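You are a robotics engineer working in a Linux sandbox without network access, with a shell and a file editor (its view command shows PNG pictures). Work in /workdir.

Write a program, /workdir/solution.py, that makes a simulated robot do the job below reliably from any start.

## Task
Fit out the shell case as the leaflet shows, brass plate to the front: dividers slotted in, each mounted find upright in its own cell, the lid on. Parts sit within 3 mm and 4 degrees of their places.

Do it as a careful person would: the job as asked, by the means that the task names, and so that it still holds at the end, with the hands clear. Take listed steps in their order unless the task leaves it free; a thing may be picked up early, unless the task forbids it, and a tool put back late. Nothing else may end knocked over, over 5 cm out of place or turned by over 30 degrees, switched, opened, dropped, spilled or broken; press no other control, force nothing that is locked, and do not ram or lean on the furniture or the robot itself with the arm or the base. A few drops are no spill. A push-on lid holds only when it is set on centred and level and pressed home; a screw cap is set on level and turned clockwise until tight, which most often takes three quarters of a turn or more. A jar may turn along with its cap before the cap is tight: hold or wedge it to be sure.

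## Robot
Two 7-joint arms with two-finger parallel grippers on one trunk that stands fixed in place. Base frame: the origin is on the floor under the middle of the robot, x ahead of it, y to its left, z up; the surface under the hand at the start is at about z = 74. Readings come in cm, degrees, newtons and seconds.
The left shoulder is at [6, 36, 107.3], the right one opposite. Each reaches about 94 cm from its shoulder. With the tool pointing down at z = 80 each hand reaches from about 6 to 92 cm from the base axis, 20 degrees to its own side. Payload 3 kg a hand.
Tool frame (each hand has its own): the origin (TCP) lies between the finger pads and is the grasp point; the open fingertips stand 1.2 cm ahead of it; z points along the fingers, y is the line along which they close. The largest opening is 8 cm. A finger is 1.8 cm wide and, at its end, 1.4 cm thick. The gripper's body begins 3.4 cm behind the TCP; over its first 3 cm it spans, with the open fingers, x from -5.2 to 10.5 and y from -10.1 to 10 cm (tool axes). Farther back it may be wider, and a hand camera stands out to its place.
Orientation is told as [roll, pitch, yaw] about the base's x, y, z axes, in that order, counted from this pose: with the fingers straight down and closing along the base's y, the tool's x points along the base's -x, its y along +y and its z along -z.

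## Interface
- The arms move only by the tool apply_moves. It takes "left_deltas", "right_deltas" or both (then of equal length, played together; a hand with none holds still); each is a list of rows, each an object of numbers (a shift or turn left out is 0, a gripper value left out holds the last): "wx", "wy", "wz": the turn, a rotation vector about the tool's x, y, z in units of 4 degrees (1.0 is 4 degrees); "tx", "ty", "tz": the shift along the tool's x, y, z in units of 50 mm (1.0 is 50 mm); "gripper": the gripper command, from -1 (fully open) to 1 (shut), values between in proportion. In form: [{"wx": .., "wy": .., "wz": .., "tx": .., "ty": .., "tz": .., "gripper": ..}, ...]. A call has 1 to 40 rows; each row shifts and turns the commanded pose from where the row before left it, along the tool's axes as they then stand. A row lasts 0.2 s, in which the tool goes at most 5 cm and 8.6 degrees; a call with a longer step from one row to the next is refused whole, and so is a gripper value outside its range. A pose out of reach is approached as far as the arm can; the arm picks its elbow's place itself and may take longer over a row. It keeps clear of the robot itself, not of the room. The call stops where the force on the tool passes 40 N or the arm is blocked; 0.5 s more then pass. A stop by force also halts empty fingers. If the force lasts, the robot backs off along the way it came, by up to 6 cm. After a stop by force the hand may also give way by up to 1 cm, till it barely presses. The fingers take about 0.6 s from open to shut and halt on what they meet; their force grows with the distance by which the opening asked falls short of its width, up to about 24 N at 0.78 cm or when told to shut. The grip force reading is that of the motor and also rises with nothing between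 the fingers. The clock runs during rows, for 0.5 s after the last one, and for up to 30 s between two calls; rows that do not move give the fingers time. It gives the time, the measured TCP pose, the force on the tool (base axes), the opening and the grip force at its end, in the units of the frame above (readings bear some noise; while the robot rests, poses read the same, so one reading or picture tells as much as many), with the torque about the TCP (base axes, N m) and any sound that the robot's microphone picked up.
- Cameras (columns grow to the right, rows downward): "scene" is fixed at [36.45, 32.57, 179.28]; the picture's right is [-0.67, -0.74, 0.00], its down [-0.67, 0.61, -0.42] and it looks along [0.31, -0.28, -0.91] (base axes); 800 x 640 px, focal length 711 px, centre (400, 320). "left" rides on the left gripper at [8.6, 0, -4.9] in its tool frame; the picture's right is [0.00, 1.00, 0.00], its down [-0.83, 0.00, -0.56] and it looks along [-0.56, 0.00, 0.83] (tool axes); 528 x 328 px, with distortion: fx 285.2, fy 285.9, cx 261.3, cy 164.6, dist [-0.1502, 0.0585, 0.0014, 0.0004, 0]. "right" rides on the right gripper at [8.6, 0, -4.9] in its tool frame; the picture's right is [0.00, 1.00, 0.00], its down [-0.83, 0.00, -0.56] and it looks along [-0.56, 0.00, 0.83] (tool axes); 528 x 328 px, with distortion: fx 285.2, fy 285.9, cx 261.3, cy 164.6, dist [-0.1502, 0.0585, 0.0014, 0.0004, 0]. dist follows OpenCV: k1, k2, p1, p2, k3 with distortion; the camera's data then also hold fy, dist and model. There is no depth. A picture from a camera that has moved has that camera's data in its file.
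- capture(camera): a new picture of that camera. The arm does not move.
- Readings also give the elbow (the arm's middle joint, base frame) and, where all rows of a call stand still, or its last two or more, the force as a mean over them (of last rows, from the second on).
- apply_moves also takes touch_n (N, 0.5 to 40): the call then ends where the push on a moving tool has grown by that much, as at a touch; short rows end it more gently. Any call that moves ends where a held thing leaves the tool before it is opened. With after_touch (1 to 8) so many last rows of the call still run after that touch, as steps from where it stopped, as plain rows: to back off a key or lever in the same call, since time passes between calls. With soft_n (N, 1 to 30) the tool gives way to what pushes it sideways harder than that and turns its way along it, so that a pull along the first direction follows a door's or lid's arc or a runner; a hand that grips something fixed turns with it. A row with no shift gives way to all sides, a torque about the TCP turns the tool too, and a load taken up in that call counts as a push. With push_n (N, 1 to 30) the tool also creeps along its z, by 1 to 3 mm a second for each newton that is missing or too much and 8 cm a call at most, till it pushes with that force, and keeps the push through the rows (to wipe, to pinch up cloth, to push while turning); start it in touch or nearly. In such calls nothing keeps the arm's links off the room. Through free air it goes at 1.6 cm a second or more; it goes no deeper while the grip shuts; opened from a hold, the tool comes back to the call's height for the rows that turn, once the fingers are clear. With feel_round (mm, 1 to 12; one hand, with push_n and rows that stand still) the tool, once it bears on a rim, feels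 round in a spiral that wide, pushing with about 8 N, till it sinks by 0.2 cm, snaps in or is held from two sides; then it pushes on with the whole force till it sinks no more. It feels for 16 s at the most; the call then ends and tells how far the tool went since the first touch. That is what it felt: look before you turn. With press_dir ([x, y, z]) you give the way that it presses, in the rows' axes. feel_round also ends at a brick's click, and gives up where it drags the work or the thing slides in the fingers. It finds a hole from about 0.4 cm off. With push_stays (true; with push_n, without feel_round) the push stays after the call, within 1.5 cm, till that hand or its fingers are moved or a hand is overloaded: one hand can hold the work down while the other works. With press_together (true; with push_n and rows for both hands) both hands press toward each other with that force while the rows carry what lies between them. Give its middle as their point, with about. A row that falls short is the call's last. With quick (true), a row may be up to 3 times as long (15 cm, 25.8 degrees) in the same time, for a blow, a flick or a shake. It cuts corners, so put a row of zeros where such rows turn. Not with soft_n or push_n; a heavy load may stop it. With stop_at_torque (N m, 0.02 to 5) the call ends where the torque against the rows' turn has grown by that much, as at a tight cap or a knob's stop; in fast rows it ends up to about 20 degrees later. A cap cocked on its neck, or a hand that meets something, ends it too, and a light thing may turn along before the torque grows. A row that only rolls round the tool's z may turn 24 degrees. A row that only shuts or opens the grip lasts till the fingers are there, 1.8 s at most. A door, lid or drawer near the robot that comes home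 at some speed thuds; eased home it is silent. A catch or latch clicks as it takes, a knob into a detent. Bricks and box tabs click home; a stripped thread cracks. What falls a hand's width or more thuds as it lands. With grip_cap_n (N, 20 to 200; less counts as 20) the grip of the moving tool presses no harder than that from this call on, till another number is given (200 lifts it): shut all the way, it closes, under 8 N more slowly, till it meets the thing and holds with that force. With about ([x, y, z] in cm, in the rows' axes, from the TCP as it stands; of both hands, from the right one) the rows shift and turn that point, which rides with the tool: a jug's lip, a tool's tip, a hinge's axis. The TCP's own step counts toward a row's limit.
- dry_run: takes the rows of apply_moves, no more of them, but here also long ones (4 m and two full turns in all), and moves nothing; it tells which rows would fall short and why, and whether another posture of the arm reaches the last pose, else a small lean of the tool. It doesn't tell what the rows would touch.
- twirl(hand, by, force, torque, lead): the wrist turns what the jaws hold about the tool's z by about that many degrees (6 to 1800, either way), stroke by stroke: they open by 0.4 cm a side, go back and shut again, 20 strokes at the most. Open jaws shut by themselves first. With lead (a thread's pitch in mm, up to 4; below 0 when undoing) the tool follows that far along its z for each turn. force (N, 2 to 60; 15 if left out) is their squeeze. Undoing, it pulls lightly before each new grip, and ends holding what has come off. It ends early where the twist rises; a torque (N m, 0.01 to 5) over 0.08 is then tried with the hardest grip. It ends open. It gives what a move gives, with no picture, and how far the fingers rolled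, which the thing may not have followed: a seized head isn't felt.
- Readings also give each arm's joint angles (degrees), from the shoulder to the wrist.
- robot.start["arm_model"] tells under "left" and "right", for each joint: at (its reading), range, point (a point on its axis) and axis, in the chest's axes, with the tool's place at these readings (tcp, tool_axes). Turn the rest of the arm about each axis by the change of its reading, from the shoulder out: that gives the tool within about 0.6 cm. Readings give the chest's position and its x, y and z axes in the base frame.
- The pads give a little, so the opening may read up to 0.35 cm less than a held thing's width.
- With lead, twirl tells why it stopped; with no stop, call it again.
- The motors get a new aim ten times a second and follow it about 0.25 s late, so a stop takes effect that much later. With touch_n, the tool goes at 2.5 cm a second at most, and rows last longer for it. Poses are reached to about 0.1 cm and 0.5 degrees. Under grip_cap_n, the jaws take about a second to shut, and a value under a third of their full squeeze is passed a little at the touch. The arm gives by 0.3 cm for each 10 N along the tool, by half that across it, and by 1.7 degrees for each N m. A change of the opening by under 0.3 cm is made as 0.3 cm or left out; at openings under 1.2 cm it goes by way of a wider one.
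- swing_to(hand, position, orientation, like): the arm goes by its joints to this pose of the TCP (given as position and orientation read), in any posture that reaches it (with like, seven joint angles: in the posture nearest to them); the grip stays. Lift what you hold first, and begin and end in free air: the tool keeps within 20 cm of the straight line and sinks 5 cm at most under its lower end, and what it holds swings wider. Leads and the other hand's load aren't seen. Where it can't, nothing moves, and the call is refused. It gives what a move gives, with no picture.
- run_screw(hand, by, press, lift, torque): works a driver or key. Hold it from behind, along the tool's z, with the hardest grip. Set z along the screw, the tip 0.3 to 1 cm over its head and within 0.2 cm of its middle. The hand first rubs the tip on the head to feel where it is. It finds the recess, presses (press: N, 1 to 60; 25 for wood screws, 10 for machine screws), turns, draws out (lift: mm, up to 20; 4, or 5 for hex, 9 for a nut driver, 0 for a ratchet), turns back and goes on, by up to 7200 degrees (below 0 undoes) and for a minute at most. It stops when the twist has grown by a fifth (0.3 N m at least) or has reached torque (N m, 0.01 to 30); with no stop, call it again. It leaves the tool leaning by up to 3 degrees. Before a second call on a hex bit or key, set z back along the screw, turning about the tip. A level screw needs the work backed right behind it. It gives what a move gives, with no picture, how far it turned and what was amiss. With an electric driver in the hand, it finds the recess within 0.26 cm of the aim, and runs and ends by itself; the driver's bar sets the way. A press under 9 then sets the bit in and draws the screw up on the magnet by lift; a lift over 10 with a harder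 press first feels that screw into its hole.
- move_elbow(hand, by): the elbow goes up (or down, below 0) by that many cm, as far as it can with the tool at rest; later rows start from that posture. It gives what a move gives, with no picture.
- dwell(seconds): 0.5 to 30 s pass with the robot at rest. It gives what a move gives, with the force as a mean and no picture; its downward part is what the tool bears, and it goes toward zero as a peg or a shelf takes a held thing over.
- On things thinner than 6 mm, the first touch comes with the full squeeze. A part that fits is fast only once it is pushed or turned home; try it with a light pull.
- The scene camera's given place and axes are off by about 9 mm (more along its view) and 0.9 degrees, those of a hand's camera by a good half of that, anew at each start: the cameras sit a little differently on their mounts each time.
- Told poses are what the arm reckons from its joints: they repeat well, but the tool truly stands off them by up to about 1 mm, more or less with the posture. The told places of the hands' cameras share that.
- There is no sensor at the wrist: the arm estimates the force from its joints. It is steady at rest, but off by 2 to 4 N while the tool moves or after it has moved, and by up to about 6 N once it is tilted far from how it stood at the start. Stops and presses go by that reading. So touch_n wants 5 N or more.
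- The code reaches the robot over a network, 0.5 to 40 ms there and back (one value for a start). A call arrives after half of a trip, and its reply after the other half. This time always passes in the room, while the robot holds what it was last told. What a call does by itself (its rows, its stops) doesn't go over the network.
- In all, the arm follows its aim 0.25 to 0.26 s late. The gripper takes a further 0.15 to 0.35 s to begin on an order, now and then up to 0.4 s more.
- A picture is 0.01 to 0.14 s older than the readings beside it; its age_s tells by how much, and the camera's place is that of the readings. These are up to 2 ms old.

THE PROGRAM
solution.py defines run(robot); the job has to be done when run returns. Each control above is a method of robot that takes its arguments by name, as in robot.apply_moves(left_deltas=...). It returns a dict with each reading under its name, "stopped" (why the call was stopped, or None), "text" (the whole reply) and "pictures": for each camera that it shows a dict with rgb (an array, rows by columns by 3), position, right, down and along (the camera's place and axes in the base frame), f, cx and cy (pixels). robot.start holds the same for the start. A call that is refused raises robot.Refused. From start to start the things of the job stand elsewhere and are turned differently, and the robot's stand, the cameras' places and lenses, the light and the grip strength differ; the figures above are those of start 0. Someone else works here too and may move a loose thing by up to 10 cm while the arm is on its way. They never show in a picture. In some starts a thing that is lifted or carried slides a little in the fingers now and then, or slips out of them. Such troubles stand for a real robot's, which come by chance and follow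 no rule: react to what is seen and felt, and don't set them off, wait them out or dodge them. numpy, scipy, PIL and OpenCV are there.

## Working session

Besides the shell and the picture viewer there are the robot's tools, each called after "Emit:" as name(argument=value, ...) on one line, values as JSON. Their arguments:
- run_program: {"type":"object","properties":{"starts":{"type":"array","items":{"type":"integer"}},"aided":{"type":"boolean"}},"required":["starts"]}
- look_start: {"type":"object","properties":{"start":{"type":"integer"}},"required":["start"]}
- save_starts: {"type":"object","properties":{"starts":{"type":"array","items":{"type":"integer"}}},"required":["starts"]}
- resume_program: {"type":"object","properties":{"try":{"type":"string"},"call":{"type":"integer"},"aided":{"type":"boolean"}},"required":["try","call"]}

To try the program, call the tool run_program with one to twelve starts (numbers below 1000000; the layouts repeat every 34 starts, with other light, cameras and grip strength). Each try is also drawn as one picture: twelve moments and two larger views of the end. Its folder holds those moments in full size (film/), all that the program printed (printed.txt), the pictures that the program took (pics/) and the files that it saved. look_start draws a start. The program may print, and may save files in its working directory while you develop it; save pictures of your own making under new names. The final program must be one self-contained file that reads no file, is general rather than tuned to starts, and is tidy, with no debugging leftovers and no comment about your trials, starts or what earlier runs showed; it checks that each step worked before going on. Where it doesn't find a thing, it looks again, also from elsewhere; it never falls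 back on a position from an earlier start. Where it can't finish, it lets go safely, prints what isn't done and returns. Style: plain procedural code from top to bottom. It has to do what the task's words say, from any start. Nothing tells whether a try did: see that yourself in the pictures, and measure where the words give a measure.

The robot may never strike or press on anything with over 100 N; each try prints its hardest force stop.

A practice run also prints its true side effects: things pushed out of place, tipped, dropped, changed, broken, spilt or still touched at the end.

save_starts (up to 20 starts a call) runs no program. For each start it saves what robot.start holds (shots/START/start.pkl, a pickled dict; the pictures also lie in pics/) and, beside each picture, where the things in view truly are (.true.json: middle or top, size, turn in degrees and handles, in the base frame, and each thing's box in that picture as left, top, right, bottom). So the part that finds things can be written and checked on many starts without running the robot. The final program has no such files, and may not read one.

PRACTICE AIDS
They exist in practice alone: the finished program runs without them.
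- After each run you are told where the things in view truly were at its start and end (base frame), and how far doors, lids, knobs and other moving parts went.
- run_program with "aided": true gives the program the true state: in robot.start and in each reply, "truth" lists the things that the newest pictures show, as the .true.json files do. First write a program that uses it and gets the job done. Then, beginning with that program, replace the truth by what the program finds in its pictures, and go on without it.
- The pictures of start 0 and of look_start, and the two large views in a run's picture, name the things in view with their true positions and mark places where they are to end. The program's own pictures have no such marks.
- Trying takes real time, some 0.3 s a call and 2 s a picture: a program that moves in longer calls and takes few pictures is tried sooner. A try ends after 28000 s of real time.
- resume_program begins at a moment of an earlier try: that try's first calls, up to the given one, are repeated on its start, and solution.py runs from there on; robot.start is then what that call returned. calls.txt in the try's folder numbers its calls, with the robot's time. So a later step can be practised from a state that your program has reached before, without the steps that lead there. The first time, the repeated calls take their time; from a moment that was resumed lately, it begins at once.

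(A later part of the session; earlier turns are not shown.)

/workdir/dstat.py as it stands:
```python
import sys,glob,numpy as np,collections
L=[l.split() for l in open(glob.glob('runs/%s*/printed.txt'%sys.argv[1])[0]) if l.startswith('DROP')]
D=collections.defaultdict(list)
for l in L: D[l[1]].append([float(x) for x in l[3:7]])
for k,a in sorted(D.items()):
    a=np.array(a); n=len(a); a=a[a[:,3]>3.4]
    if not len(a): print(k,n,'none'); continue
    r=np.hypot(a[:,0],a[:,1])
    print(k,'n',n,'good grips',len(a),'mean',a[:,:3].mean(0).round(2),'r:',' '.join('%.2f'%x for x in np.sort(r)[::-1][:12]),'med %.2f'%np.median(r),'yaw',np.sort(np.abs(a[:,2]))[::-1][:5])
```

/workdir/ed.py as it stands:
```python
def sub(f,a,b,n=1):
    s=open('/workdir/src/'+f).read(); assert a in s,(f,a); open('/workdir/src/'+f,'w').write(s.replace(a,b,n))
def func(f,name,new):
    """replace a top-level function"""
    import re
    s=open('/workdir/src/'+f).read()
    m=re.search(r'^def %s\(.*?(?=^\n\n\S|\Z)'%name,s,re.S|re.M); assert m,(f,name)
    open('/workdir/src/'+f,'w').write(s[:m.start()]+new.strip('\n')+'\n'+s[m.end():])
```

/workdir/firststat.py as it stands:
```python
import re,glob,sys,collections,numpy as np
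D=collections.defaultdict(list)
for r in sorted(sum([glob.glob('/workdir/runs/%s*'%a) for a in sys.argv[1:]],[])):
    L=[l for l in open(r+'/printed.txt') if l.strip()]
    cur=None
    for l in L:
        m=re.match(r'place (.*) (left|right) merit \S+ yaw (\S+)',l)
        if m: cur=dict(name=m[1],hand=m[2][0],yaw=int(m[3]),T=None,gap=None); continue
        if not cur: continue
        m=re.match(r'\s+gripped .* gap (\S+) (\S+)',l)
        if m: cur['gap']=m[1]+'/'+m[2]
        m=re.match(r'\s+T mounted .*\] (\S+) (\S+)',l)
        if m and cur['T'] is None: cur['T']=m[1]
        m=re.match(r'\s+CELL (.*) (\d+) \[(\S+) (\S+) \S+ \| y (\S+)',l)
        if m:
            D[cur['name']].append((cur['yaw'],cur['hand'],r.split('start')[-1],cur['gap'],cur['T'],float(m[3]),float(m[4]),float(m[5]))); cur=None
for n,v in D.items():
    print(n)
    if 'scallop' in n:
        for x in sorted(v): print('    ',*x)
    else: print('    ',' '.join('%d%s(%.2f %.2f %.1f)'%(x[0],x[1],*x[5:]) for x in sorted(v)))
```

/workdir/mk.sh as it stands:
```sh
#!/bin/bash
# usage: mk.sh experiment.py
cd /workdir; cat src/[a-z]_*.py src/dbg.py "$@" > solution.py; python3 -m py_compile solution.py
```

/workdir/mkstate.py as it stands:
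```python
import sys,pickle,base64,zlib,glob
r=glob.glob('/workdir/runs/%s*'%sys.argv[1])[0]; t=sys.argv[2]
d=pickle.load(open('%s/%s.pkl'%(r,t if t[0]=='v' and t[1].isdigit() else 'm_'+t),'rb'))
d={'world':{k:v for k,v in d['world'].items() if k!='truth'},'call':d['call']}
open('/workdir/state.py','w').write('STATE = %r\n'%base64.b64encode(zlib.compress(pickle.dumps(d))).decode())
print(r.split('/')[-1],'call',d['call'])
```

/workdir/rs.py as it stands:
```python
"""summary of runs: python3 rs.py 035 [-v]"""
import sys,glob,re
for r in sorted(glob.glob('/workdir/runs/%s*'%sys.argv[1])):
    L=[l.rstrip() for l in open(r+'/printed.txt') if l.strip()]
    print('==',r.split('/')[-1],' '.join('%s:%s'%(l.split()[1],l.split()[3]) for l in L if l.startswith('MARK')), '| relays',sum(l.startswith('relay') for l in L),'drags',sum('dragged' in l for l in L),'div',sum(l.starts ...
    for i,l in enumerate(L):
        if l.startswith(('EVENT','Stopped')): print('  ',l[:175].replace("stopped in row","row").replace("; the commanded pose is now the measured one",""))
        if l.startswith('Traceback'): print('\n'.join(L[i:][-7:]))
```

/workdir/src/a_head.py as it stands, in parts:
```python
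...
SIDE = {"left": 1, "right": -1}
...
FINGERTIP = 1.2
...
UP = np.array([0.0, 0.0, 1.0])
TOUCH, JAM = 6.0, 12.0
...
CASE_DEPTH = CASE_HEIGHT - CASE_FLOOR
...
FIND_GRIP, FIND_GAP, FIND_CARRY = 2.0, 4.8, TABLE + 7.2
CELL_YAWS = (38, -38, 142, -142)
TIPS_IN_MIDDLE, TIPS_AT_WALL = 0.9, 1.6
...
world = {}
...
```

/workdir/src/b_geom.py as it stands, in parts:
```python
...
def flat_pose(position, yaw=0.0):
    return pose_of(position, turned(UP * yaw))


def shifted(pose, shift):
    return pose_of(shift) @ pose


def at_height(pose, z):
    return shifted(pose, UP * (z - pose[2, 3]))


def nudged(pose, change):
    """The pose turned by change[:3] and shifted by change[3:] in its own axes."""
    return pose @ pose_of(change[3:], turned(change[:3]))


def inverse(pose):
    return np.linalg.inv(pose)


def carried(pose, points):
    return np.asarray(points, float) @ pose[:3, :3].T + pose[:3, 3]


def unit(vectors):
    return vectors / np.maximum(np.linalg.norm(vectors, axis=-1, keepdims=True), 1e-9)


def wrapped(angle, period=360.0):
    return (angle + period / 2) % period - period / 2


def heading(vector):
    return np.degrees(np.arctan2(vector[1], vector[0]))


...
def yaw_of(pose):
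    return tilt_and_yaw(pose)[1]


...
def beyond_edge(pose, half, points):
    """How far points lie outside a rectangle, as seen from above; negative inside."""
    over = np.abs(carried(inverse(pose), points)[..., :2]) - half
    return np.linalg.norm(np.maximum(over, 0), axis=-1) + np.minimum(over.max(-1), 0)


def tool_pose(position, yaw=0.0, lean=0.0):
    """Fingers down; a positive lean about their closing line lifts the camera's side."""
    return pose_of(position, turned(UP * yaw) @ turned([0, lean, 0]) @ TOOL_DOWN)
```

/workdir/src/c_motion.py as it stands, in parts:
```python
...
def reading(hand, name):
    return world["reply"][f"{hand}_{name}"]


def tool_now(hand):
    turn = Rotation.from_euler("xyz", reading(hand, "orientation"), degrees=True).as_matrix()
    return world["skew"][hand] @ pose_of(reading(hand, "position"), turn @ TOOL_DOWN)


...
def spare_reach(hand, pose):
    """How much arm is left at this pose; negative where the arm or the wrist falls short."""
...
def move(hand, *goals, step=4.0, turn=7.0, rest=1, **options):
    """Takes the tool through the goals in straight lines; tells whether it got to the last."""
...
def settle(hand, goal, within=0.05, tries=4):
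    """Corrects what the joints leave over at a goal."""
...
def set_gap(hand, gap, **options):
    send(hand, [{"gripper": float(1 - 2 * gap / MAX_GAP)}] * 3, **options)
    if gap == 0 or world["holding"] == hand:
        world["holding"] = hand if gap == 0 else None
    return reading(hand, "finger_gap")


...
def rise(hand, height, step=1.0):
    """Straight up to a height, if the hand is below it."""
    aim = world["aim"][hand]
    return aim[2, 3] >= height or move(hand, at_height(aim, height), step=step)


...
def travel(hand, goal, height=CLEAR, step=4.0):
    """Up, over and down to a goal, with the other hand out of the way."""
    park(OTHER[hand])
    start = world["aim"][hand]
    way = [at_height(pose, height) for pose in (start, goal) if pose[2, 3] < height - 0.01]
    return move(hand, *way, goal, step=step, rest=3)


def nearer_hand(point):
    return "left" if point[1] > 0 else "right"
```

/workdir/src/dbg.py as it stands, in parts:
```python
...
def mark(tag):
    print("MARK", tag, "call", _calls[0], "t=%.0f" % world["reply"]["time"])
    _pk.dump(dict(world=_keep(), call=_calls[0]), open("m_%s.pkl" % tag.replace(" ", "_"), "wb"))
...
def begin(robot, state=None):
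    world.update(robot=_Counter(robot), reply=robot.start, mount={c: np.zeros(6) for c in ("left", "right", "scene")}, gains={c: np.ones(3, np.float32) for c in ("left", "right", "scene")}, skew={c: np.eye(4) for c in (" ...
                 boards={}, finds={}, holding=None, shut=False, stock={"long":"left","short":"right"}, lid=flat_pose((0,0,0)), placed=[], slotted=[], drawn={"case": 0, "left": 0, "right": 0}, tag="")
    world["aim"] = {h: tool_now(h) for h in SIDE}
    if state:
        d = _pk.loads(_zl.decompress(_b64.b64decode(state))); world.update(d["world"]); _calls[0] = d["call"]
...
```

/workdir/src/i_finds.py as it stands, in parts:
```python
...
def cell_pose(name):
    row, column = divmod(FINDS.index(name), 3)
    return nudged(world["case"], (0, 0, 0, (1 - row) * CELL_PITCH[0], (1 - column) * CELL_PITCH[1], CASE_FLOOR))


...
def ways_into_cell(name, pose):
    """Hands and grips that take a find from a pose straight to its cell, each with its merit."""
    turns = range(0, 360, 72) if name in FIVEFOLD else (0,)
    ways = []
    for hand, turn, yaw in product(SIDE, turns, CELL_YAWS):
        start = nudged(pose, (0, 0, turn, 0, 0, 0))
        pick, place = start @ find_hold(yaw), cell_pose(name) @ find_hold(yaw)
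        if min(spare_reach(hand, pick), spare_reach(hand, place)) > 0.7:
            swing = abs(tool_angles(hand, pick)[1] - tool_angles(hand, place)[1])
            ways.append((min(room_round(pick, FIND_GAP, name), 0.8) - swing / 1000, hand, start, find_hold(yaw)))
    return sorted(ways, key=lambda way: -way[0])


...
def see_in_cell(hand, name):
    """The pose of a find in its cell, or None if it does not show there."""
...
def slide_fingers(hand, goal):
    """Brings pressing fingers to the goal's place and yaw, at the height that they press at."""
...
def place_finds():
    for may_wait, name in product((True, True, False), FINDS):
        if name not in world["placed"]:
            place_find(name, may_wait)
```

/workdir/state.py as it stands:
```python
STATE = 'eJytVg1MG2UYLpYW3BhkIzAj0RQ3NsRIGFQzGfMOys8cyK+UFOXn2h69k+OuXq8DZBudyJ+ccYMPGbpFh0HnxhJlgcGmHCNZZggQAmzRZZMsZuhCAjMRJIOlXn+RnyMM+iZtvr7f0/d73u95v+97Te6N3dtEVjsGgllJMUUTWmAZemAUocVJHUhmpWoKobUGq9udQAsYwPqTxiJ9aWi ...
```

```bash
cd /workdir; grep -E 'RES|skip|Trace|Error' runs/037_start9/printed.txt
```

```text
RES cap 200 bias 0 rel 38 gap 3.65 3.64 32.4 turn -0.7 hover [-0.01  0.04] shift [-0.28 -0.06]
RES cap 200 bias 0 rel -38 gap 3.69 3.69 32.0 turn 0.4 hover [ 0.1  -0.05] shift [-0.09 -0.04]
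RES cap 200 bias 0 rel 33 gap 3.71 3.71 32.0 turn -0.4 hover [0.06 0.01] shift [-0.18 -0.07]
RES cap 200 bias 0 rel 43 gap 3.6 3.6 32.0 turn -0.8 hover [0.03 0.04] shift [-0.2  -0.09]
RES cap 200 bias 0 rel -142 gap 3.6 3.6 32.1 turn -4.7 hover [-0.04 -0.07] shift [-0.17 -0.06]
skip 142
RES cap 20 bias 0 rel 38 gap 3.69 3.69 18.7 turn 0.1 hover [0.04 0.1 ] shift [-0.34 -0.04]
RES cap 20 bias 0 rel -38 gap 3.72 3.72 17.9 turn 0.1 hover [ 0.09 -0.07] shift [-0.24  0.02]
RES cap 20 bias 0 rel 33 gap 3.75 3.75 17.9 turn -0.8 hover [0.02 0.  ] shift [-0.29 -0.1 ]
RES cap 20 bias 0 rel 43 gap 3.6 3.6 18.2 turn -2.2 hover [0.02 0.03] shift [-0.28  0.  ]
RES cap 20 bias 0 rel -142 gap 3.67 3.67 17.6 turn -1.1 hover [-0.04 -0.08] shift [-0.15 -0.18]
skip 142
RES cap 20 bias 0.2 rel 38 gap 3.66 3.66 18.4 turn -1.8 hover [0.01 0.08] shift [-0.41  0.08]
RES cap 20 bias 0.2 rel -38 gap 3.7 3.7 18.4 turn 1.8 hover [ 0.09 -0.07] shift [-0.33 -0.31]
RES cap 20 bias 0.2 rel 33 gap 3.75 3.75 17.5 turn -0.1 hover [0.03 0.04] shift [-0.37  0.02]
RES cap 20 bias 0.2 rel 43 gap 3.61 3.61 18.4 turn -1.4 hover [0.03 0.06] shift [-0.47  0.02]
RES cap 20 bias 0.2 rel -142 gap 3.66 3.66 18.9 turn -0.9 hover [-0.02 -0.07] shift [-0.29 -0.05]
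skip 142
RES cap 200 bias 0.2 rel 38 gap 3.64 3.64 31.8 turn -1.0 hover [0.02 0.09] shift [-0.32  0.01]
RES cap 200 bias 0.2 rel -38 gap 3.7 3.7 31.7 turn 0.5 hover [ 0.08 -0.06] shift [-0.21 -0.19]
RES cap 200 bias 0.2 rel 33 gap 3.72 3.72 32.1 turn -0.4 hover [0.03 0.02] shift [-0.49  0.08]
skip 43
skip -142
skip 142
```

```bash
cd /workdir
python3 - <<'E'
from ed import *
sub('i_finds.py','''        start = nudged(pose, (0, 0, turn, 0, 0, 0))
''','''        twist = SCALLOP_TWIST * np.sign(wrapped(yaw, 180)) * ("scallop" in name)
        start = nudged(pose, (0, 0, turn - twist, 0, 0, 0))
''')
sub('i_finds.py','''0.8) - swing / 1000, hand, start''','''0.8) - swing / 1000 - 0.2 * (twist > 0), hand, start''')
sub('a_head.py','CELL_YAWS = (38, -38, 142, -142)','CELL_YAWS, SCALLOP_TWIST = (38, -38, 142, -142), 1.7')
E
cat > e19.py <<'E'
def fits_cell(name, tool, gap, margin=0.08):
    c=carried(tool,[(x,y,0) for x in (-0.88,0.88) for y in (-gap/2-1.52,gap/2+1.52)])
    return beyond_edge(cell_pose(name),(2.9-margin,3.3-margin),c).max()<0
def drag2(name,pose,target,mode,size,turn=0):
    cell=cell_pose(name)
    start=flat_pose((*pose[:2,3],cell[2,3]),yaw_of(pose)); goal=flat_pose((*target[:2],cell[2,3]),yaw_of(pose)+turn)
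    d=(inverse(start)@goal)[:3,3]; ang=heading(d); d=unit(d); H=CASE_DEPTH+FINGERTIP+0.3
    for s in np.arange(size,-1,-0.05):
        if mode=="centre": gap=0.1; holds=[tool_pose((0,0,H),y) for y in (0,180)]
        if mode=="behind": gap=0.1; holds=[tool_pose(-d*(0.88+s)+UP*H,ang+y) for y in (0,180)]
        if mode=="straddle": gap=2*s; holds=[tool_pose((0,0,H),ang+y) for y in (90,-90)]
        if mode=="sx": gap=2*s; holds=[tool_pose((0,0,H),y) for y in (90,-90)]
        if mode=="sy": gap=2*s; holds=[tool_pose((0,0,H),y) for y in (0,180)]
        if all(fits_cell(name,e@holds[0],gap) for e in (start,goal)): break
    gap=max(gap,0.1)
    hand,hold=max(product(SIDE,holds),key=lambda way:min(spare_reach(way[0],e@way[1]) for e in (start,goal)))
    travel(hand,shifted(start@hold,UP)); set_gap(hand,gap)
    move(hand,start@hold,step=0.3,touch_n=TOUCH); settle(hand,start@hold)
    move(hand,at_height(world["aim"][hand],cell[2,3]+2.5+FINGERTIP),step=0.3,touch_n=TOUCH)
    move(hand,at_height(world["aim"][hand],cell[2,3]+1.5+FINGERTIP),step=0.1,touch_n=TOUCH)
    pressed=inverse(start)@tool_now(hand)
    move(hand,shifted(world["aim"][hand],-0.3*UP),step=0.15)
    f=reading(hand,"wrist_force")
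    if turn:
        count=8*int(np.ceil(abs(turn)/1.5)); a=world["aim"][hand]
        way=[shifted(a@flat_pose((0,0,0),-turn*k/count),a[:3,1]*0.3*np.sin(np.radians(45*k))) for k in range(1,count+1)]
        move(hand,*way,rest=2,touch_n=JAM)
    slide_fingers(hand,goal@pressed)
    move(hand,shifted(world["aim"][hand],0.8*UP),step=0.15); rise(hand,FIND_CARRY)
    return hand,"s %.2f tips %.2f F %s"%(s,pressed[2,3]-1.2,f)
def run(robot):
  try:
    begin(robot, STATE)
    name="pink scallop"; hand="left"
    pose=see_in_cell(hand,name)
    k=0
    for mode,size,turns in (("straddle",0.8,[0]*8),("behind",0.7,[0]*8),("centre",0,[0]*4),("straddle",1.1,[0]*6),("sy",0.9,[4,-4,4]),("sx",0.9,[-4,4,-4])):
      for turn in turns:
        k+=1
        a=np.radians([180,0,90,270,45,225,135,315][k%8]); target=carried(cell_pose(name),np.array([np.cos(a),np.sin(a),0])*0.2*(turn==0))
        if turn: target=pose[:3,3]+0.01
        hand,txt=drag2(name,pose,target,mode,size,turn)
        new=see_in_cell(hand,name)
        R=inverse(cell_pose(name))[:3,:3]
        print("RES",mode,txt,"at",(inverse(cell_pose(name))@pose)[:2,3],"want",(R@(target-pose[:3,3]))[:2],turn,"got",(R@(new-pose)[:3,3])[:2],"%.1f"%wrapped(yaw_of(new)-yaw_of(pose)))
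        pose=new
  except Exception:
    import traceback; traceback.print_exc(file=__import__("sys").stdout)
  print("\n"*2500)
E
python3 mkstate.py 036_start9 v053; ./mk.sh state.py e19.py
```

```text
036_start9 call 356
```

Emit:
resume_program(try="036_start9", call=356, aided=true)

```text
start 9: the program ran to its end; ended at 1488 s after 547 calls; force stops 0; side effects: none; picture: runs/038_start9/film.png
truly, at the start (base frame, cm): long divider middle [81.7, 27.1, 76.1], turned -93.0 degrees; short divider middle [82.6, -28.5, 76.1], turned -90.0 degrees; long divider middle [86.5, 26.8, 76.1], turned -93.0 degrees; short divider middle [87.4, -28.5, 76.1], turned -90.0 degrees; mounted pink scallop middle [64.9, -37.3, 75.8], turned 24.0 degrees; mounted green sea glass middle [54.6, -21.9, 75.3], turned -104.0 degrees; mounted white sand dollar middle [75.8, -28.5, 75.7], turned -90.0 degrees; mounted brown cockle middle [58.5, -35.3, 75.9], turned -80.0 degrees; mounted orange starfish middle [75.1, -18.7, 75.8], turned -54.0 degrees; mounted purple scallop middle [60.8, -28.5, 75.8], turned -44.0 degrees; mounted blue sea glass middle [74.9, -37.8, 75.6], turned -169.0 degrees; mounted beige whelk middle [66.7, -20.6, 76.1], turned -6.0 degrees; mounted yellow cockle middle [68.3, -28.5, 75.9], turned -113.0 degrees; glazed case lid middle [65.3, 27.9, 76.5], turned 178.0 degrees; shell case middle [73.8, -0.5, 76.3], turned -90.0 degrees; mounted shell board middle [72.8, -28.5, 74.8], turned -90.0 degrees
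truly, at the end (base frame, cm): long divider middle [68.4, -0.3, 76.5], turned -90.0 degrees; short divider middle [65.4, 3.2, 76.5], turned 0.0 degrees; long divider middle [62.2, -0.3, 76.5], turned -90.0 degrees; short divider middle [65.3, -3.8, 76.5], turned 0.0 degrees; mounted pink scallop middle [71.1, 7.4, 76.2], turned -88.0 degrees; mounted green sea glass middle [55.6, -22.0, 75.6], turned -104.0 degrees; mounted white sand dollar middle [73.1, -28.5, 75.7], turned -90.0 degrees; mounted brown cockle middle [55.8, -35.3, 75.9], turned -80.0 degrees; mounted orange starfish middle [72.4, -18.7, 75.8], turned -54.0 degrees; mounted purple scallop middle [58.0, -28.5, 75.8], turned -44.0 degrees; mounted blue sea glass middle [72.2, -37.8, 75.6], turned -169.0 degrees; mounted beige whelk middle [64.0, -20.6, 76.1], turned -6.0 degrees; mounted yellow cockle middle [65.6, -28.5, 75.9], turned -113.0 degrees; glazed case lid middle [63.0, 28.0, 76.5], turned 178.0 degrees; shell case middle [65.3, -0.3, 76.3], turned -90.0 degrees; case lid board middle [69.7, 27.7, 74.8], turned -93.0 degrees
```

```bash
cd /workdir; grep -E 'RES|skip|Trace|Error|EVENT' runs/038_start9/printed.txt
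```

```text
RES straddle s 0.80 tips 1.95 F [0.2, 1.8, 5.1] at [ 0.01 -0.08] want [ 0.15 -0.02] 0 got [-0.03  0.14] 0.1
RES straddle s 0.80 tips 1.98 F [-1.8, 4.1, 5.7] at [-0.09  0.05] want [0.02 0.14] 0 got [0.06 0.13] -0.2
RES straddle s 0.80 tips 1.98 F [1.0, 2.2, 3.5] at [0.08 0.28] want [ 0.03 -0.38] 0 got [-0.08 -0.56] -0.4
RES straddle s 0.80 tips 1.97 F [-0.4, 2.9, 5.8] at [-0.12 -0.36] want [0.14 0.43] 0 got [0.15 0.36] -0.4
RES straddle s 0.80 tips 1.91 F [-0.3, 3.9, 5.5] at [ 0.11 -0.04] want [-0.18 -0.14] 0 got [-0.43 -0.18] 1.1
RES straddle s 0.80 tips 1.90 F [-0.5, 4.5, 12.0] at [-0.37 -0.18] want [0.18 0.36] 0 got [0.15 0.55] 1.9
RES straddle s 0.80 tips 1.90 F [-3.1, 2.8, 10.1] at [-0.14  0.47] want [ 0.36 -0.51] 0 got [ 0.08 -0.62] -3.2
RES straddle s 0.80 tips 1.88 F [-1.6, 3.7, 12.4] at [-0.14 -0.28] want [-0.14  0.15] 0 got [-0.24  0.47] -3.4
RES behind s 0.25 tips 1.99 F [0.8, 2.1, 3.0] at [-0.31  0.3 ] want [ 0.58 -0.19] 0 got [ 0.57 -0.33] -0.9
RES behind s 0.25 tips 2.12 F [1.8, 1.2, 6.2] at [ 0.23 -0.11] want [-0.26  0.23] 0 got [-0.32  0.35] 0.7
RES behind s 0.70 tips 1.99 F [-0.4, 1.6, 4.7] at [-0.09  0.21] want [ 0.09 -0.44] 0 got [-0.04 -0.51] 0.0
RES behind s 0.70 tips 1.98 F [2.0, 2.6, 5.7] at [-0.13 -0.19] want [0.27 0.44] 0 got [0.19 0.36] 0.2
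RES behind s 0.70 tips 2.02 F [-0.9, 2.3, 4.7] at [0.04 0.08] want [-0.2  -0.32] 0 got [-0.31 -0.21] 0.1
RES behind s 0.70 tips 1.98 F [0.6, 3.7, 4.9] at [-0.22 -0.01] want [0.13 0.27] 0 got [0.09 0.24] -0.6
RES behind s 0.60 tips 2.01 F [-2.3, 3.1, 6.1] at [-0.16  0.11] want [ 0.27 -0.36] 0 got [ 0.14 -0.27] 0.5
RES behind s 0.60 tips 1.96 F [0.2, 1.7, 3.7] at [ 0.   -0.17] want [-0.18  0.16] 0 got [-0.34  0.31] -0.9
RES centre s 0.00 tips 2.14 F [-0.1, 4.3, 6.4] at [-0.3   0.25] want [ 0.54 -0.14] 0 got [ 0.05 -0.13] 0.6
RES centre s 0.00 tips 2.12 F [1.4, 4.3, 3.7] at [-0.28  0.12] want [0.26 0.08] 0 got [0.04 0.04] 0.5
RES centre s 0.00 tips 2.10 F [-2.3, 3.1, 6.7] at [-0.24  0.16] want [ 0.24 -0.36] 0 got [ 0.07 -0.05] -0.6
RES centre s 0.00 tips 2.12 F [0.7, 1.4, 5.3] at [-0.18  0.08] want [0.32 0.03] 0 got [0.01 0.03] -0.0
RES straddle s 1.10 tips 1.91 F [-1.6, 5.4, 5.9] at [-0.17  0.11] want [ 0.03 -0.26] 0 got [-0.01 -0.44] -0.0
RES straddle s 1.10 tips 1.86 F [-0.1, 3.0, 4.8] at [-0.28 -0.4 ] want [0.03 0.46] 0 got [0.08 0.6 ] -0.8
RES straddle s 1.10 tips 1.76 F [-3.8, 4.5, 8.2] at [-0.08  0.32] want [ 0.34 -0.34] 0 got [ 0.22 -0.47] 1.0
RES straddle s 0.95 tips 1.81 F [-0.9, 4.0, 5.7] at [ 0.08 -0.27] want [-0.33  0.15] 0 got [-0.38  0.34] 0.3
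RES straddle s 0.90 tips 1.84 F [-0.3, 4.2, 4.8] at [-0.3   0.09] want [ 0.5  -0.07] 0 got [ 0.41 -0.06] -0.5
RES straddle s 1.10 tips 1.74 F [-0.1, 4.3, 9.3] at [0.09 0.02] want [-0.11  0.16] 0 got [-0.25  0.33] -1.1
RES sy s 0.90 tips 1.95 F [-0.5, 4.2, 5.9] at [-0.11  0.47] want [0.01 0.01] 4 got [ 0.03 -0.04] 3.2
RES sy s 0.90 tips 2.00 F [-2.9, 2.5, 4.9] at [-0.07  0.4 ] want [0.01 0.01] -4 got [ 0.07 -0.08] 1.7
RES sy s 0.90 tips 2.01 F [-1.1, 4.4, 7.0] at [-0.    0.32] want [0.01 0.01] 4 got [ 0.03 -0.04] 3.7
RES sx s 0.90 tips 1.86 F [0.8, 1.9, 5.5] at [-0.01  0.2 ] want [0.01 0.01] -4 got [-0.1   0.21] -0.1
RES sx s 0.90 tips 1.86 F [0.7, 3.8, 3.6] at [-0.12  0.39] want [0.01 0.01] 4 got [-0.09  0.09] 4.3
RES sx s 0.90 tips 1.80 F [-1.2, 3.3, 10.1] at [-0.2  0.5] want [0.01 0.01] -4 got [-0.23  0.16] 0.2
```

```bash
cd /workdir; cat > rel.py <<'E'
import re,sys,numpy as np
C=[];
for l in open(sys.argv[1]+'/printed.txt'):
    m=re.match(r'\s+CELL (.*) (\d+) \[(\S+) (\S+) \S+ \| y (\S+)',l)
    if m: C.append(np.array(list(map(float,m.groups()[2:]))))
    m=re.match(r'RES (\S+) (.*?) F .* want \[\s*(\S+)\s+(\S+)\s*\] (\S+) got',l)
    if m:
        w=np.array([float(m[3]),float(m[4]),float(m[5])]); g=C[-1]-C[-2]
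        print('%-9s %s from %5.2f %5.2f %5.1f want %5.2f %5.2f %4.1f err %5.2f %5.2f %5.1f'%(m[1],m[2],*C[-2],*w,*(g-w)))
E
python3 rel.py runs/038_start9; grep check_case runs/038_start9/printed.txt | cut -c14-50 | head -12
```

```text
straddle  s 0.80 tips 1.95 from  0.05  0.02  -4.0 want  0.15 -0.02  0.0 err -0.22  0.06  -0.1
straddle  s 0.80 tips 1.98 from -0.02  0.06  -4.1 want  0.02  0.14  0.0 err -0.03 -0.02  -0.2
straddle  s 0.80 tips 1.98 from -0.03  0.18  -4.3 want  0.03 -0.38  0.0 err  0.00 -0.09  -0.3
straddle  s 0.80 tips 1.97 from  0.00 -0.29  -4.6 want  0.14  0.43  0.0 err -0.11 -0.14  -0.5
straddle  s 0.80 tips 1.91 from  0.03  0.00  -5.1 want -0.18 -0.14  0.0 err -0.17 -0.07   1.0
straddle  s 0.80 tips 1.90 from -0.32 -0.21  -4.1 want  0.18  0.36  0.0 err -0.08  0.21   2.0
straddle  s 0.80 tips 1.90 from -0.22  0.36  -2.1 want  0.36 -0.51  0.0 err -0.20  0.00  -3.1
straddle  s 0.80 tips 1.88 from -0.06 -0.15  -5.3 want -0.14  0.15  0.0 err -0.18  0.19  -3.5
behind    s 0.25 tips 1.99 from -0.38  0.19  -8.8 want  0.58 -0.19  0.0 err  0.06 -0.03  -0.8
behind    s 0.25 tips 2.12 from  0.26 -0.03  -9.6 want -0.26  0.23  0.0 err -0.10  0.04   0.6
behind    s 0.70 tips 1.99 from -0.10  0.24  -9.0 want  0.09 -0.44  0.0 err -0.12 -0.10   0.0
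behind    s 0.70 tips 1.98 from -0.13 -0.30  -9.0 want  0.27  0.44  0.0 err -0.08  0.04   0.3
behind    s 0.70 tips 2.02 from  0.06  0.18  -8.7 want -0.20 -0.32  0.0 err -0.13  0.01   0.1
behind    s 0.70 tips 1.98 from -0.27 -0.13  -8.6 want  0.13  0.27  0.0 err  0.01  0.08  -0.6
behind    s 0.60 tips 2.01 from -0.13  0.22  -9.1 want  0.27 -0.36  0.0 err -0.16 -0.02   0.4
behind    s 0.60 tips 1.96 from -0.02 -0.16  -8.7 want -0.18  0.16  0.0 err -0.14  0.14  -0.9
centre    s 0.00 tips 2.14 from -0.34  0.14  -9.7 want  0.54 -0.14  0.0 err -0.46  0.12   0.7
centre    s 0.00 tips 2.12 from -0.26  0.12  -8.9 want  0.26  0.08  0.0 err -0.24 -0.04   0.6
centre    s 0.00 tips 2.10 from -0.24  0.16  -8.4 want  0.24 -0.36  0.0 err -0.18  0.31  -0.6
centre    s 0.00 tips 2.12 from -0.18  0.11  -9.0 want  0.32  0.03  0.0 err -0.31 -0.02  -0.0
straddle  s 1.10 tips 1.91 from -0.17  0.12  -9.0 want  0.03 -0.26  0.0 err -0.03 -0.18  -0.0
straddle  s 1.10 tips 1.86 from -0.17 -0.32  -9.0 want  0.03  0.46  0.0 err -0.06  0.06  -0.9
straddle  s 1.10 tips 1.76 from -0.20  0.20  -9.9 want  0.34 -0.34  0.0 err  0.00 -0.01   1.1
straddle  s 0.95 tips 1.81 from  0.14 -0.15  -8.8 want -0.33  0.15  0.0 err -0.11  0.07   0.3
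straddle  s 0.90 tips 1.84 from -0.30  0.07  -8.6 want  0.50 -0.07  0.0 err -0.09  0.04  -0.5
straddle  s 1.10 tips 1.74 from  0.11  0.04  -9.1 want -0.11  0.16  0.0 err -0.16  0.15  -1.1
sy        s 0.90 tips 1.95 from -0.16  0.35 -10.2 want  0.01  0.01  4.0 err  0.07  0.08  -0.7
sy        s 0.90 tips 2.00 from -0.08  0.44  -6.9 want  0.01  0.01 -4.0 err  0.06 -0.13   5.7
sy        s 0.90 tips 2.01 from -0.01  0.32  -5.1 want  0.01  0.01  4.0 err  0.02 -0.04  -0.3
sx        s 0.90 tips 1.86 from  0.02  0.29  -1.4 want  0.01  0.01 -4.0 err -0.15  0.11   3.8
sx        s 0.90 tips 1.86 from -0.12  0.41  -1.6 want  0.01  0.01  4.0 err -0.10  0.06   0.3
sx        s 0.90 tips 1.80 from -0.21  0.48   2.7 want  0.01  0.01 -4.0 err -0.23  0.17   4.2
 1 [0.13 -0.14 0.00 | y 0.24 t 0.00 0
 2 [0.06 0.09 0.00 | y 0.17 t 0.00 0.
 3 [0.07 0.01 0.00 | y 0.01 t 0.00 0.
 4 [-0.12 -0.10 0.00 | y -0.07 t 0.00
 5 [0.13 0.06 0.00 | y 0.06 t 0.00 0.
 6 [-0.06 0.03 0.00 | y 0.09 t 0.00 0
 7 [0.04 -0.02 0.00 | y -0.09 t 0.00 
 8 [-0.09 -0.10 0.00 | y -0.05 t 0.00
 9 [0.09 0.12 0.00 | y 0.12 t 0.00 0.
 10 [-0.09 -0.10 0.00 | y -0.13 t 0.0
 11 [0.05 0.07 0.00 | y 0.10 t 0.00 0
 12 [-0.00 0.03 0.00 | y 0.02 t 0.00 
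```

```bash
cd /workdir
python3 - <<'E'
s=open('/workdir/e19.py').read()
s=s[:s.index('def run(robot)')]
s=s.replace('''        if all(fits_cell''','''        if mode=="whelk": gap=0.1; holds=[tool_pose((1.75*np.sign(d[0]),1.2,H),y) for y in (0,180)]; break
        if all(fits_cell''').replace('cell[2,3]+1.5+FINGERTIP','cell[2,3]+0.7+FINGERTIP').replace('cell[2,3]+2.5+FINGERTIP','cell[2,3]+2.7+FINGERTIP').replace('''    move(hand,shifted(world["aim"][hand],-0.3*UP),step=0.15)
''','''    if mode=="whelk" and pressed[2,3]-1.2>1.5:
        rise(hand,FIND_CARRY); return hand,"s 0 tips %.2f F blocked"%(pressed[2,3]-1.2)
    move(hand,shifted(world["aim"][hand],-0.3*UP),step=0.15)
''')
s+='''
def true_up_find(hand,name): return see_in_cell(hand,name) is not None
def run(robot):
  try:
    begin(robot, STATE)
    place_finds(); mark("placed")
    k=0
    for name in ("green sea glass","white sand dollar","brown cockle","orange starfish","blue sea glass","beige whelk"):
      hand=nearer_hand(cell_pose(name)[:3,3]); pose=see_in_cell(hand,name)
      print("NAME",name)
      for mode,size,turns in ((("behind",0.75,[0]*4),("sx",0.8,[4,-4,-4,4])) if "whelk" not in name else (("whelk",0,[0]*5),)):
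       for turn in turns:
        k+=1
        a=np.radians([180,0,90,270,45,225,135,315,20][k%9]); target=carried(cell_pose(name),np.array([np.cos(a),np.sin(a),0])*0.2*(turn==0))
        if turn: target=pose[:3,3]+0.01
        hand,txt=drag2(name,pose,target,mode,size,turn)
        new=see_in_cell(hand,name)
        R=inverse(cell_pose(name))[:3,:3]
        print("RES",mode,name[:7].replace(" ","_"),txt,"at",(inverse(cell_pose(name))@pose)[:2,3],"want",(R@(target-pose[:3,3]))[:2],turn,"got")
        pose=new
  except Exception:
    import traceback; traceback.print_exc(file=__import__("sys").stdout)
  print("\\n"*2500)
'''
open('/workdir/e20.py','w').write(s)
E
python3 mkstate.py 036_start9 slotted; ./mk.sh state.py e20.py
```

```text
036_start9 call 325
```

Emit:
resume_program(try="036_start9", call=325, aided=true)

```text
start 9: the program ran to its end; ended at 2280 s after 1080 calls; force stops 0; side effects: none; picture: runs/039_start9/film.png
truly, at the start (base frame, cm): long divider middle [81.7, 27.1, 76.1], turned -93.0 degrees; short divider middle [82.6, -28.5, 76.1], turned -90.0 degrees; long divider middle [86.5, 26.8, 76.1], turned -93.0 degrees; short divider middle [87.4, -28.5, 76.1], turned -90.0 degrees; mounted pink scallop middle [64.9, -37.3, 75.8], turned 24.0 degrees; mounted green sea glass middle [54.6, -21.9, 75.3], turned -104.0 degrees; mounted white sand dollar middle [75.8, -28.5, 75.7], turned -90.0 degrees; mounted brown cockle middle [58.5, -35.3, 75.9], turned -80.0 degrees; mounted orange starfish middle [75.1, -18.7, 75.8], turned -54.0 degrees; mounted purple scallop middle [60.8, -28.5, 75.8], turned -44.0 degrees; mounted blue sea glass middle [74.9, -37.8, 75.6], turned -169.0 degrees; mounted beige whelk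 middle [66.7, -20.6, 76.1], turned -6.0 degrees; mounted yellow cockle middle [68.3, -28.5, 75.9], turned -113.0 degrees; glazed case lid middle [65.3, 27.9, 76.5], turned 178.0 degrees; shell case middle [73.8, -0.5, 76.3], turned -90.0 degrees; mounted shell board middle [72.8, -28.5, 74.8], turned -90.0 degrees
truly, at the end (base frame, cm): long divider middle [68.4, -0.2, 76.5], turned -90.0 degrees; short divider middle [65.3, 3.3, 76.5], turned 0.0 degrees; long divider middle [62.1, -0.2, 76.5], turned -90.0 degrees; short divider middle [65.2, -3.7, 76.5], turned 0.0 degrees; mounted pink scallop middle [71.4, 6.9, 76.2], turned -91.0 degrees; mounted green sea glass middle [71.1, -0.1, 76.0], turned -109.0 degrees; mounted white sand dollar middle [71.2, -7.6, 76.1], turned -92.0 degrees; mounted brown cockle middle [64.4, 7.2, 76.3], turned -92.0 degrees; mounted orange starfish middle [65.2, -0.3, 76.2], turned -17.0 degrees; mounted purple scallop middle [65.3, -7.1, 76.2], turned -91.0 degrees; mounted blue sea glass middle [58.7, 7.1, 76.0], turned -96.0 degrees; mounted beige whelk middle [59.0, -0.1, 76.5], turned -91.0 degrees; mounted yellow cockle middle [58.9, -7.2, 76.3], turned -90.0 degrees; glazed case lid middle [63.0, 28.0, 76.5], turned 178.0 degrees; shell case middle [65.3, -0.2, 76.3], turned -90.0 degrees; case lid board middle [69.7, 27.7, 74.8], turned -93.0 degrees
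```

```bash
cd /workdir; python3 rs.py 039; python3 firststat.py 039 | paste - - ; python3 rel.py runs/039_start9
```

```text
== 039_start9 placed:593 | relays 0 drags 0 div 0 gauges 0 lid 0
pink scallop	     -38 r 9 3.71/32.2 -1.0 -0.06 0.09 -1.08
green sea glass	     38l(-0.15 0.03 -0.1)
white sand dollar	     142r(0.09 -0.05 -1.0)
brown cockle	     38r(-0.04 -0.05 0.1)
orange starfish	     38r(-0.11 -0.07 -1.3)
purple scallop	     142 r 9 3.72/32.1 -1.0 0.09 0.02 -2.09
blue sea glass	     38r(-0.04 -0.08 1.1)
beige whelk	     38r(-0.12 -0.13 0.1)
yellow cockle	     38r(-0.15 -0.07 0.0)
behind    green_s s 0.55 tips 1.69 from -0.18  0.08  -0.2 want  0.38 -0.08  0.0 err -0.15 -0.03  -0.1
behind    green_s s 0.75 tips 1.64 from  0.05 -0.03  -0.3 want -0.05  0.23  0.0 err -0.01 -0.09  -0.2
behind    green_s s 0.75 tips 1.67 from -0.01  0.11  -0.4 want  0.01 -0.31  0.0 err -0.03  0.15   0.3
behind    green_s s 0.65 tips 1.63 from -0.03 -0.05  -0.1 want  0.17  0.20  0.0 err -0.16 -0.17  -0.1
sx        green_s s 0.80 tips 1.62 from -0.02 -0.02  -0.2 want  0.01  0.01  4.0 err -0.12  0.04  -5.7
sx        green_s s 0.80 tips 1.65 from -0.13  0.03  -1.9 want  0.01  0.01 -4.0 err -0.12 -0.02  -3.9
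sx        green_s s 0.80 tips 1.66 from -0.24  0.02  -9.8 want  0.01  0.01 -4.0 err -0.02  0.04  -2.7
sx        green_s s 0.80 tips 1.65 from -0.25  0.07 -16.6 want  0.01  0.01  4.0 err -0.09  0.03  -6.2
behind    white_s s 0.70 tips 1.66 from  0.07 -0.05  -2.5 want -0.27  0.05  0.0 err -0.12  0.04   2.0
behind    white_s s 0.60 tips 1.68 from -0.32  0.04  -0.5 want  0.52 -0.04  0.0 err  0.03  0.01  -1.0
behind    white_s s 0.25 tips 1.79 from  0.23  0.01  -1.5 want -0.23  0.19  0.0 err -0.09  0.02   1.0
behind    white_s s 0.75 tips 1.69 from -0.09  0.22  -0.5 want  0.09 -0.42  0.0 err  0.02 -0.04  -0.5
sx        white_s s 0.80 tips 1.62 from  0.02 -0.24  -1.0 want  0.01  0.01  4.0 err  0.01 -0.06  -3.0
sx        white_s s 0.80 tips 1.62 from  0.04 -0.29  -0.0 want  0.01  0.01 -4.0 err -0.08 -0.05   2.5
sx        white_s s 0.80 tips 1.63 from -0.03 -0.33  -1.5 want  0.01  0.01 -4.0 err -0.09 -0.05   1.5
sx        white_s s 0.80 tips 1.63 from -0.11 -0.37  -4.0 want  0.01  0.01  4.0 err -0.09 -0.03  -1.0
behind    brown_c s 0.50 tips 1.90 from -0.10 -0.06  -0.1 want  0.29  0.13  0.0 err -0.02  0.04   0.2
behind    brown_c s 0.50 tips 2.12 from  0.17  0.11   0.2 want -0.37 -0.11  0.0 err -0.16 -0.02   0.4
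behind    brown_c s 0.60 tips 1.81 from -0.36 -0.02   0.5 want  0.56  0.02  0.0 err  0.01  0.02  -0.3
behind    brown_c s 0.30 tips 2.17 from  0.21  0.02   0.2 want -0.21  0.18  0.0 err  0.23 -0.18   0.9
sx        brown_c s 0.80 tips 1.94 from  0.23  0.02   1.1 want  0.01  0.01  4.0 err -0.27  0.11  -1.2
sx        brown_c s 0.80 tips 1.97 from -0.03  0.14   3.9 want  0.01  0.01 -4.0 err -0.33  0.05   0.7
sx        brown_c s 0.80 tips 1.95 from -0.35  0.20   0.6 want  0.01  0.01 -4.0 err -0.26  0.09   0.7
sx        brown_c s 0.65 tips 2.04 from -0.60  0.30  -2.7 want  0.01  0.01  4.0 err -0.28  0.05  -1.8
behind    orange_ s 0.75 tips 1.79 from -0.12 -0.12  -0.5 want  0.26 -0.02  0.0 err  0.06 -0.05   0.4
behind    orange_ s 0.75 tips 1.81 from  0.20 -0.19  -0.0 want -0.01  0.26  0.0 err -0.08  0.17  -0.8
behind    orange_ s 0.40 tips 1.96 from  0.11  0.24  -0.8 want -0.32 -0.24  0.0 err -0.19 -0.14   1.0
behind    orange_ s 0.35 tips 2.04 from -0.40 -0.14   0.1 want  0.60  0.14  0.0 err -0.08 -0.13   1.2
sx        orange_ s 0.80 tips 1.81 from  0.12 -0.13   1.4 want  0.01  0.01  4.0 err -0.03 -0.01  -1.8
sx        orange_ s 0.80 tips 1.78 from  0.10 -0.13   3.5 want  0.01  0.01 -4.0 err -0.00 -0.08   2.0
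sx        orange_ s 0.80 tips 1.77 from  0.11 -0.20   1.5 want  0.01  0.01 -4.0 err -0.14 -0.01   1.9
sx        orange_ s 0.80 tips 1.77 from -0.02 -0.20  -0.6 want  0.01  0.01  4.0 err -0.01  0.08  -0.6
behind    blue_se s 0.75 tips 1.72 from -0.03 -0.10   0.9 want -0.11  0.25  0.0 err  0.03 -0.18   0.0
behind    blue_se s 0.50 tips 1.70 from -0.11 -0.03   0.9 want  0.25 -0.11  0.0 err -0.22  0.09   0.2
behind    blue_se s 0.55 tips 1.68 from -0.08 -0.05   1.1 want  0.26  0.11  0.0 err -0.21 -0.08  -0.4
behind    blue_se s 0.75 tips 1.68 from -0.03 -0.02   0.7 want -0.17  0.02  0.0 err -0.29  0.14   0.1
sx        blue_se s 0.75 tips 1.69 from -0.49  0.14   0.8 want  0.01  0.01  4.0 err  0.01  0.03  -5.2
sx        blue_se s 0.75 tips 1.71 from -0.47  0.18  -0.4 want  0.01  0.01 -4.0 err  0.26 -0.04   4.5
sx        blue_se s 0.80 tips 1.66 from -0.20  0.15   0.1 want  0.01  0.01 -4.0 err -0.07  0.05  -1.7
sx        blue_se s 0.80 tips 1.70 from -0.26  0.21  -5.7 want  0.01  0.01  4.0 err -0.16  0.06  -4.1
whelk     beige_w s 0.00 tips 1.11 from -0.10 -0.12  -0.5 want -0.04 -0.02  0.0 err  0.05 -0.06  -0.7
whelk     beige_w s 0.00 tips 1.16 from -0.09 -0.20  -1.2 want -0.05  0.34  0.0 err  0.03 -0.22  -0.5
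whelk     beige_w s 0.00 tips 1.10 from -0.11 -0.08  -1.7 want  0.25 -0.06  0.0 err -0.19  0.09   0.5
whelk     beige_w s 0.00 tips 1.11 from -0.05 -0.05  -1.2 want  0.24  0.12  0.0 err -0.24 -0.10  -0.3
whelk     beige_w s 0.00 tips 1.13 from -0.05 -0.03  -1.5 want -0.15  0.03  0.0 err  0.14  0.00  -0.2
```

```bash
cd /workdir
cat e13.py | head -60; grep -n "modes\|for .* in (" e14.py | head
```

```text
def tpose(hand, name, z):
    look(hand); t = truths(name)[0]
    return flat_pose(t["centre"][:2] + [z], t["yaw"] + 90), t
def run(robot):
    begin(robot, STATE)
    hand = "right"
    world["lid"] = flat_pose((66, 37.4, 74.8))
    CONF = {"A": (0.8, 3.86, 0.4), "B": (0.8, 4.4, 0.4), "C": (0.42, 3.86, 0.25), "D": (0.6, 3.86, 0.2), "E": (0.6, 4.4, 0.2)}
    rng = np.random.default_rng(1)
    for k, name in enumerate(("green sea glass", "white sand dollar", "yellow cockle")):
        pose = locate_find(name)
        hold = min([find_hold(y) for y in range(0, 360, 10) if room_round(pose @ find_hold(y), FIND_GAP, name) > 0.5 and spare_reach(hand, pose @ find_hold(y)) > 1], key=lambda h: abs(tool_angles(hand, pose @ h)[1]))
        hold = take_find(hand, name, pose, hold)
        home = nudged(world["case"], (0, 0, 0, 3 - 3.5 * k, 5 - 5 * k, CASE_FLOOR))
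        spot = flat_pose(home[:3, 3], yaw_of(pose))
        set_find_down(hand, hold, [spot]); del world["finds"][name]; world["placed"].append(name)
        yaw = 38
        travel(hand, tool_pose(spot[:3, 3] + UP * 5.0, yaw))
        pose, t = tpose(hand, name, 75.2)
        for rep in range(8):
            for key, (h, g, o) in CONF.items():
                grip = tool_pose(pose[:3, 3] + UP * (2.4 - o), yaw)
                set_gap(hand, 4.8)
                move(hand, at_height(grip, 79), grip, step=1); settle(hand, grip)
                gap = set_gap(hand, 0)
                hold = inverse(pose) @ tool_now(hand)
                goal = tool_pose(home[:3, 3] + UP * (2.4 - o + h) + np.r_[rng.uniform(-.2, .2, 2), 0], yaw)
                move(hand, at_height(grip, 79), at_height(goal, 79), goal, step=1); settle(hand, goal)
                want = tool_now(hand) @ inverse(hold)
                g2 = set_gap(hand, g)
                rise(hand, 80.2, step=1)
                pose, t = tpose(hand, name, 75.2)
                d = turned(-UP * yaw) @ (pose - want)[:3, 3]
                print("DROP", key, name.split()[0], "%.2f %.2f %.1f" % (d[0], d[1], wrapped(yaw_of(pose) - yaw_of(want))), gap, g2, t["tilt"])
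        rise(hand, CLEAR)
    print("\n" * 60)
```

```bash
cd /workdir; python3 dstat.py 030 2>&1 | tail -20; grep DROP runs/030*/printed.txt | awk '$2=="A"||$2=="B"{printf "%s %s (%s %s %s) ", $2,substr($3,1,1),$4,$5,$6} END{print ""}'
```

```text
A n 24 good grips 24 mean [-0.06  0.03  0.07] r: 0.73 0.73 0.44 0.33 0.31 0.28 0.26 0.19 0.19 0.18 0.15 0.15 med 0.14 yaw [3.  1.2 1.  1.  1. ]
B n 24 good grips 24 mean [ 0.02  0.01 -0.06] r: 0.48 0.36 0.29 0.23 0.23 0.23 0.23 0.22 0.19 0.18 0.17 0.17 med 0.15 yaw [1.5 1.  1.  1.  1. ]
C n 24 good grips 15 mean [ 0.03 -0.03 -0.09] r: 0.31 0.27 0.24 0.20 0.18 0.16 0.12 0.10 0.08 0.08 0.06 0.05 med 0.10 yaw [1.  1.  1.  0.5 0.1]
D n 24 good grips 7 mean [-0.01 -0.25 -3.01] r: 0.90 0.60 0.31 0.24 0.22 0.06 0.06 med 0.24 yaw [11.   9.8  0.7  0.5  0.1]
E n 24 good grips 1 mean [-0.03  0.31  0.1 ] r: 0.31 med 0.31 yaw [0.1]
A g (-0.01 0.05 0.0) B g (0.05 -0.22 -0.0) A g (0.10 -0.09 0.8) B g (0.07 -0.15 0.1) A g (-0.21 -0.25 -0.9) B g (0.12 -0.02 0.0) A g (-0.07 -0.11 -0.5) B g (0.14 -0.17 -0.0) A g (0.09 0.07 0.5) B g (-0.08 0.09 0.1) A g (0.06 0.04 -1.2) B g (0.12 0.05 -0.1) A g (-0.00 -0.03 -0.0) B g (0.22 -0.07 -0.0) A g (-0.01 0.11 0.5) B g (0.05 0.04 0.0) A w (-0.13 -0.22 0.0) B w (0.04 -0.03 0.0) A w (0.25 0.36 3.0) B w (-0.17 -0.05 -0.1) A w (-0.69 0.23 -0.1) B w (-0.02 0.17 -1.0) A w (-0.03 0.11 0.0) B w (0.04 0.03 0.0) A w (-0.00 0.07 0.2) B w (-0.19 0.31 1.0) A w (-0.30 -0.06 0.4) B w (-0.19 -0.13 -1.5) A w (0.05 -0.14 1.0) B w (0.01 0.05 0.0) A w (0.03 0.08 0.0) B w (-0.29 0.05 -1.0) A y (-0.72 0.09 0.0) B y (0.07 -0.18 0.0) A y (0.16 0.11 0.0) B y (-0.01 0.09 -0.0) A y (-0.03 0.19 0.0) B y (0.02 0.04 0.0) A y (-0.02 -0.00 0.0) B y (0.44 0.18 1.0) A y (-0.15 0.10 -1.0) B y (0.02 -0.05 0.0) A y (-0.01 0.05 -1.0) B y (-0.06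 -0.08 0.0) A y (-0.05 0.14 0.0) B y (0.04 0.23 0.0) A y (0.17 -0.22 0.0) B y (-0.03 0.01 0.0) 
```

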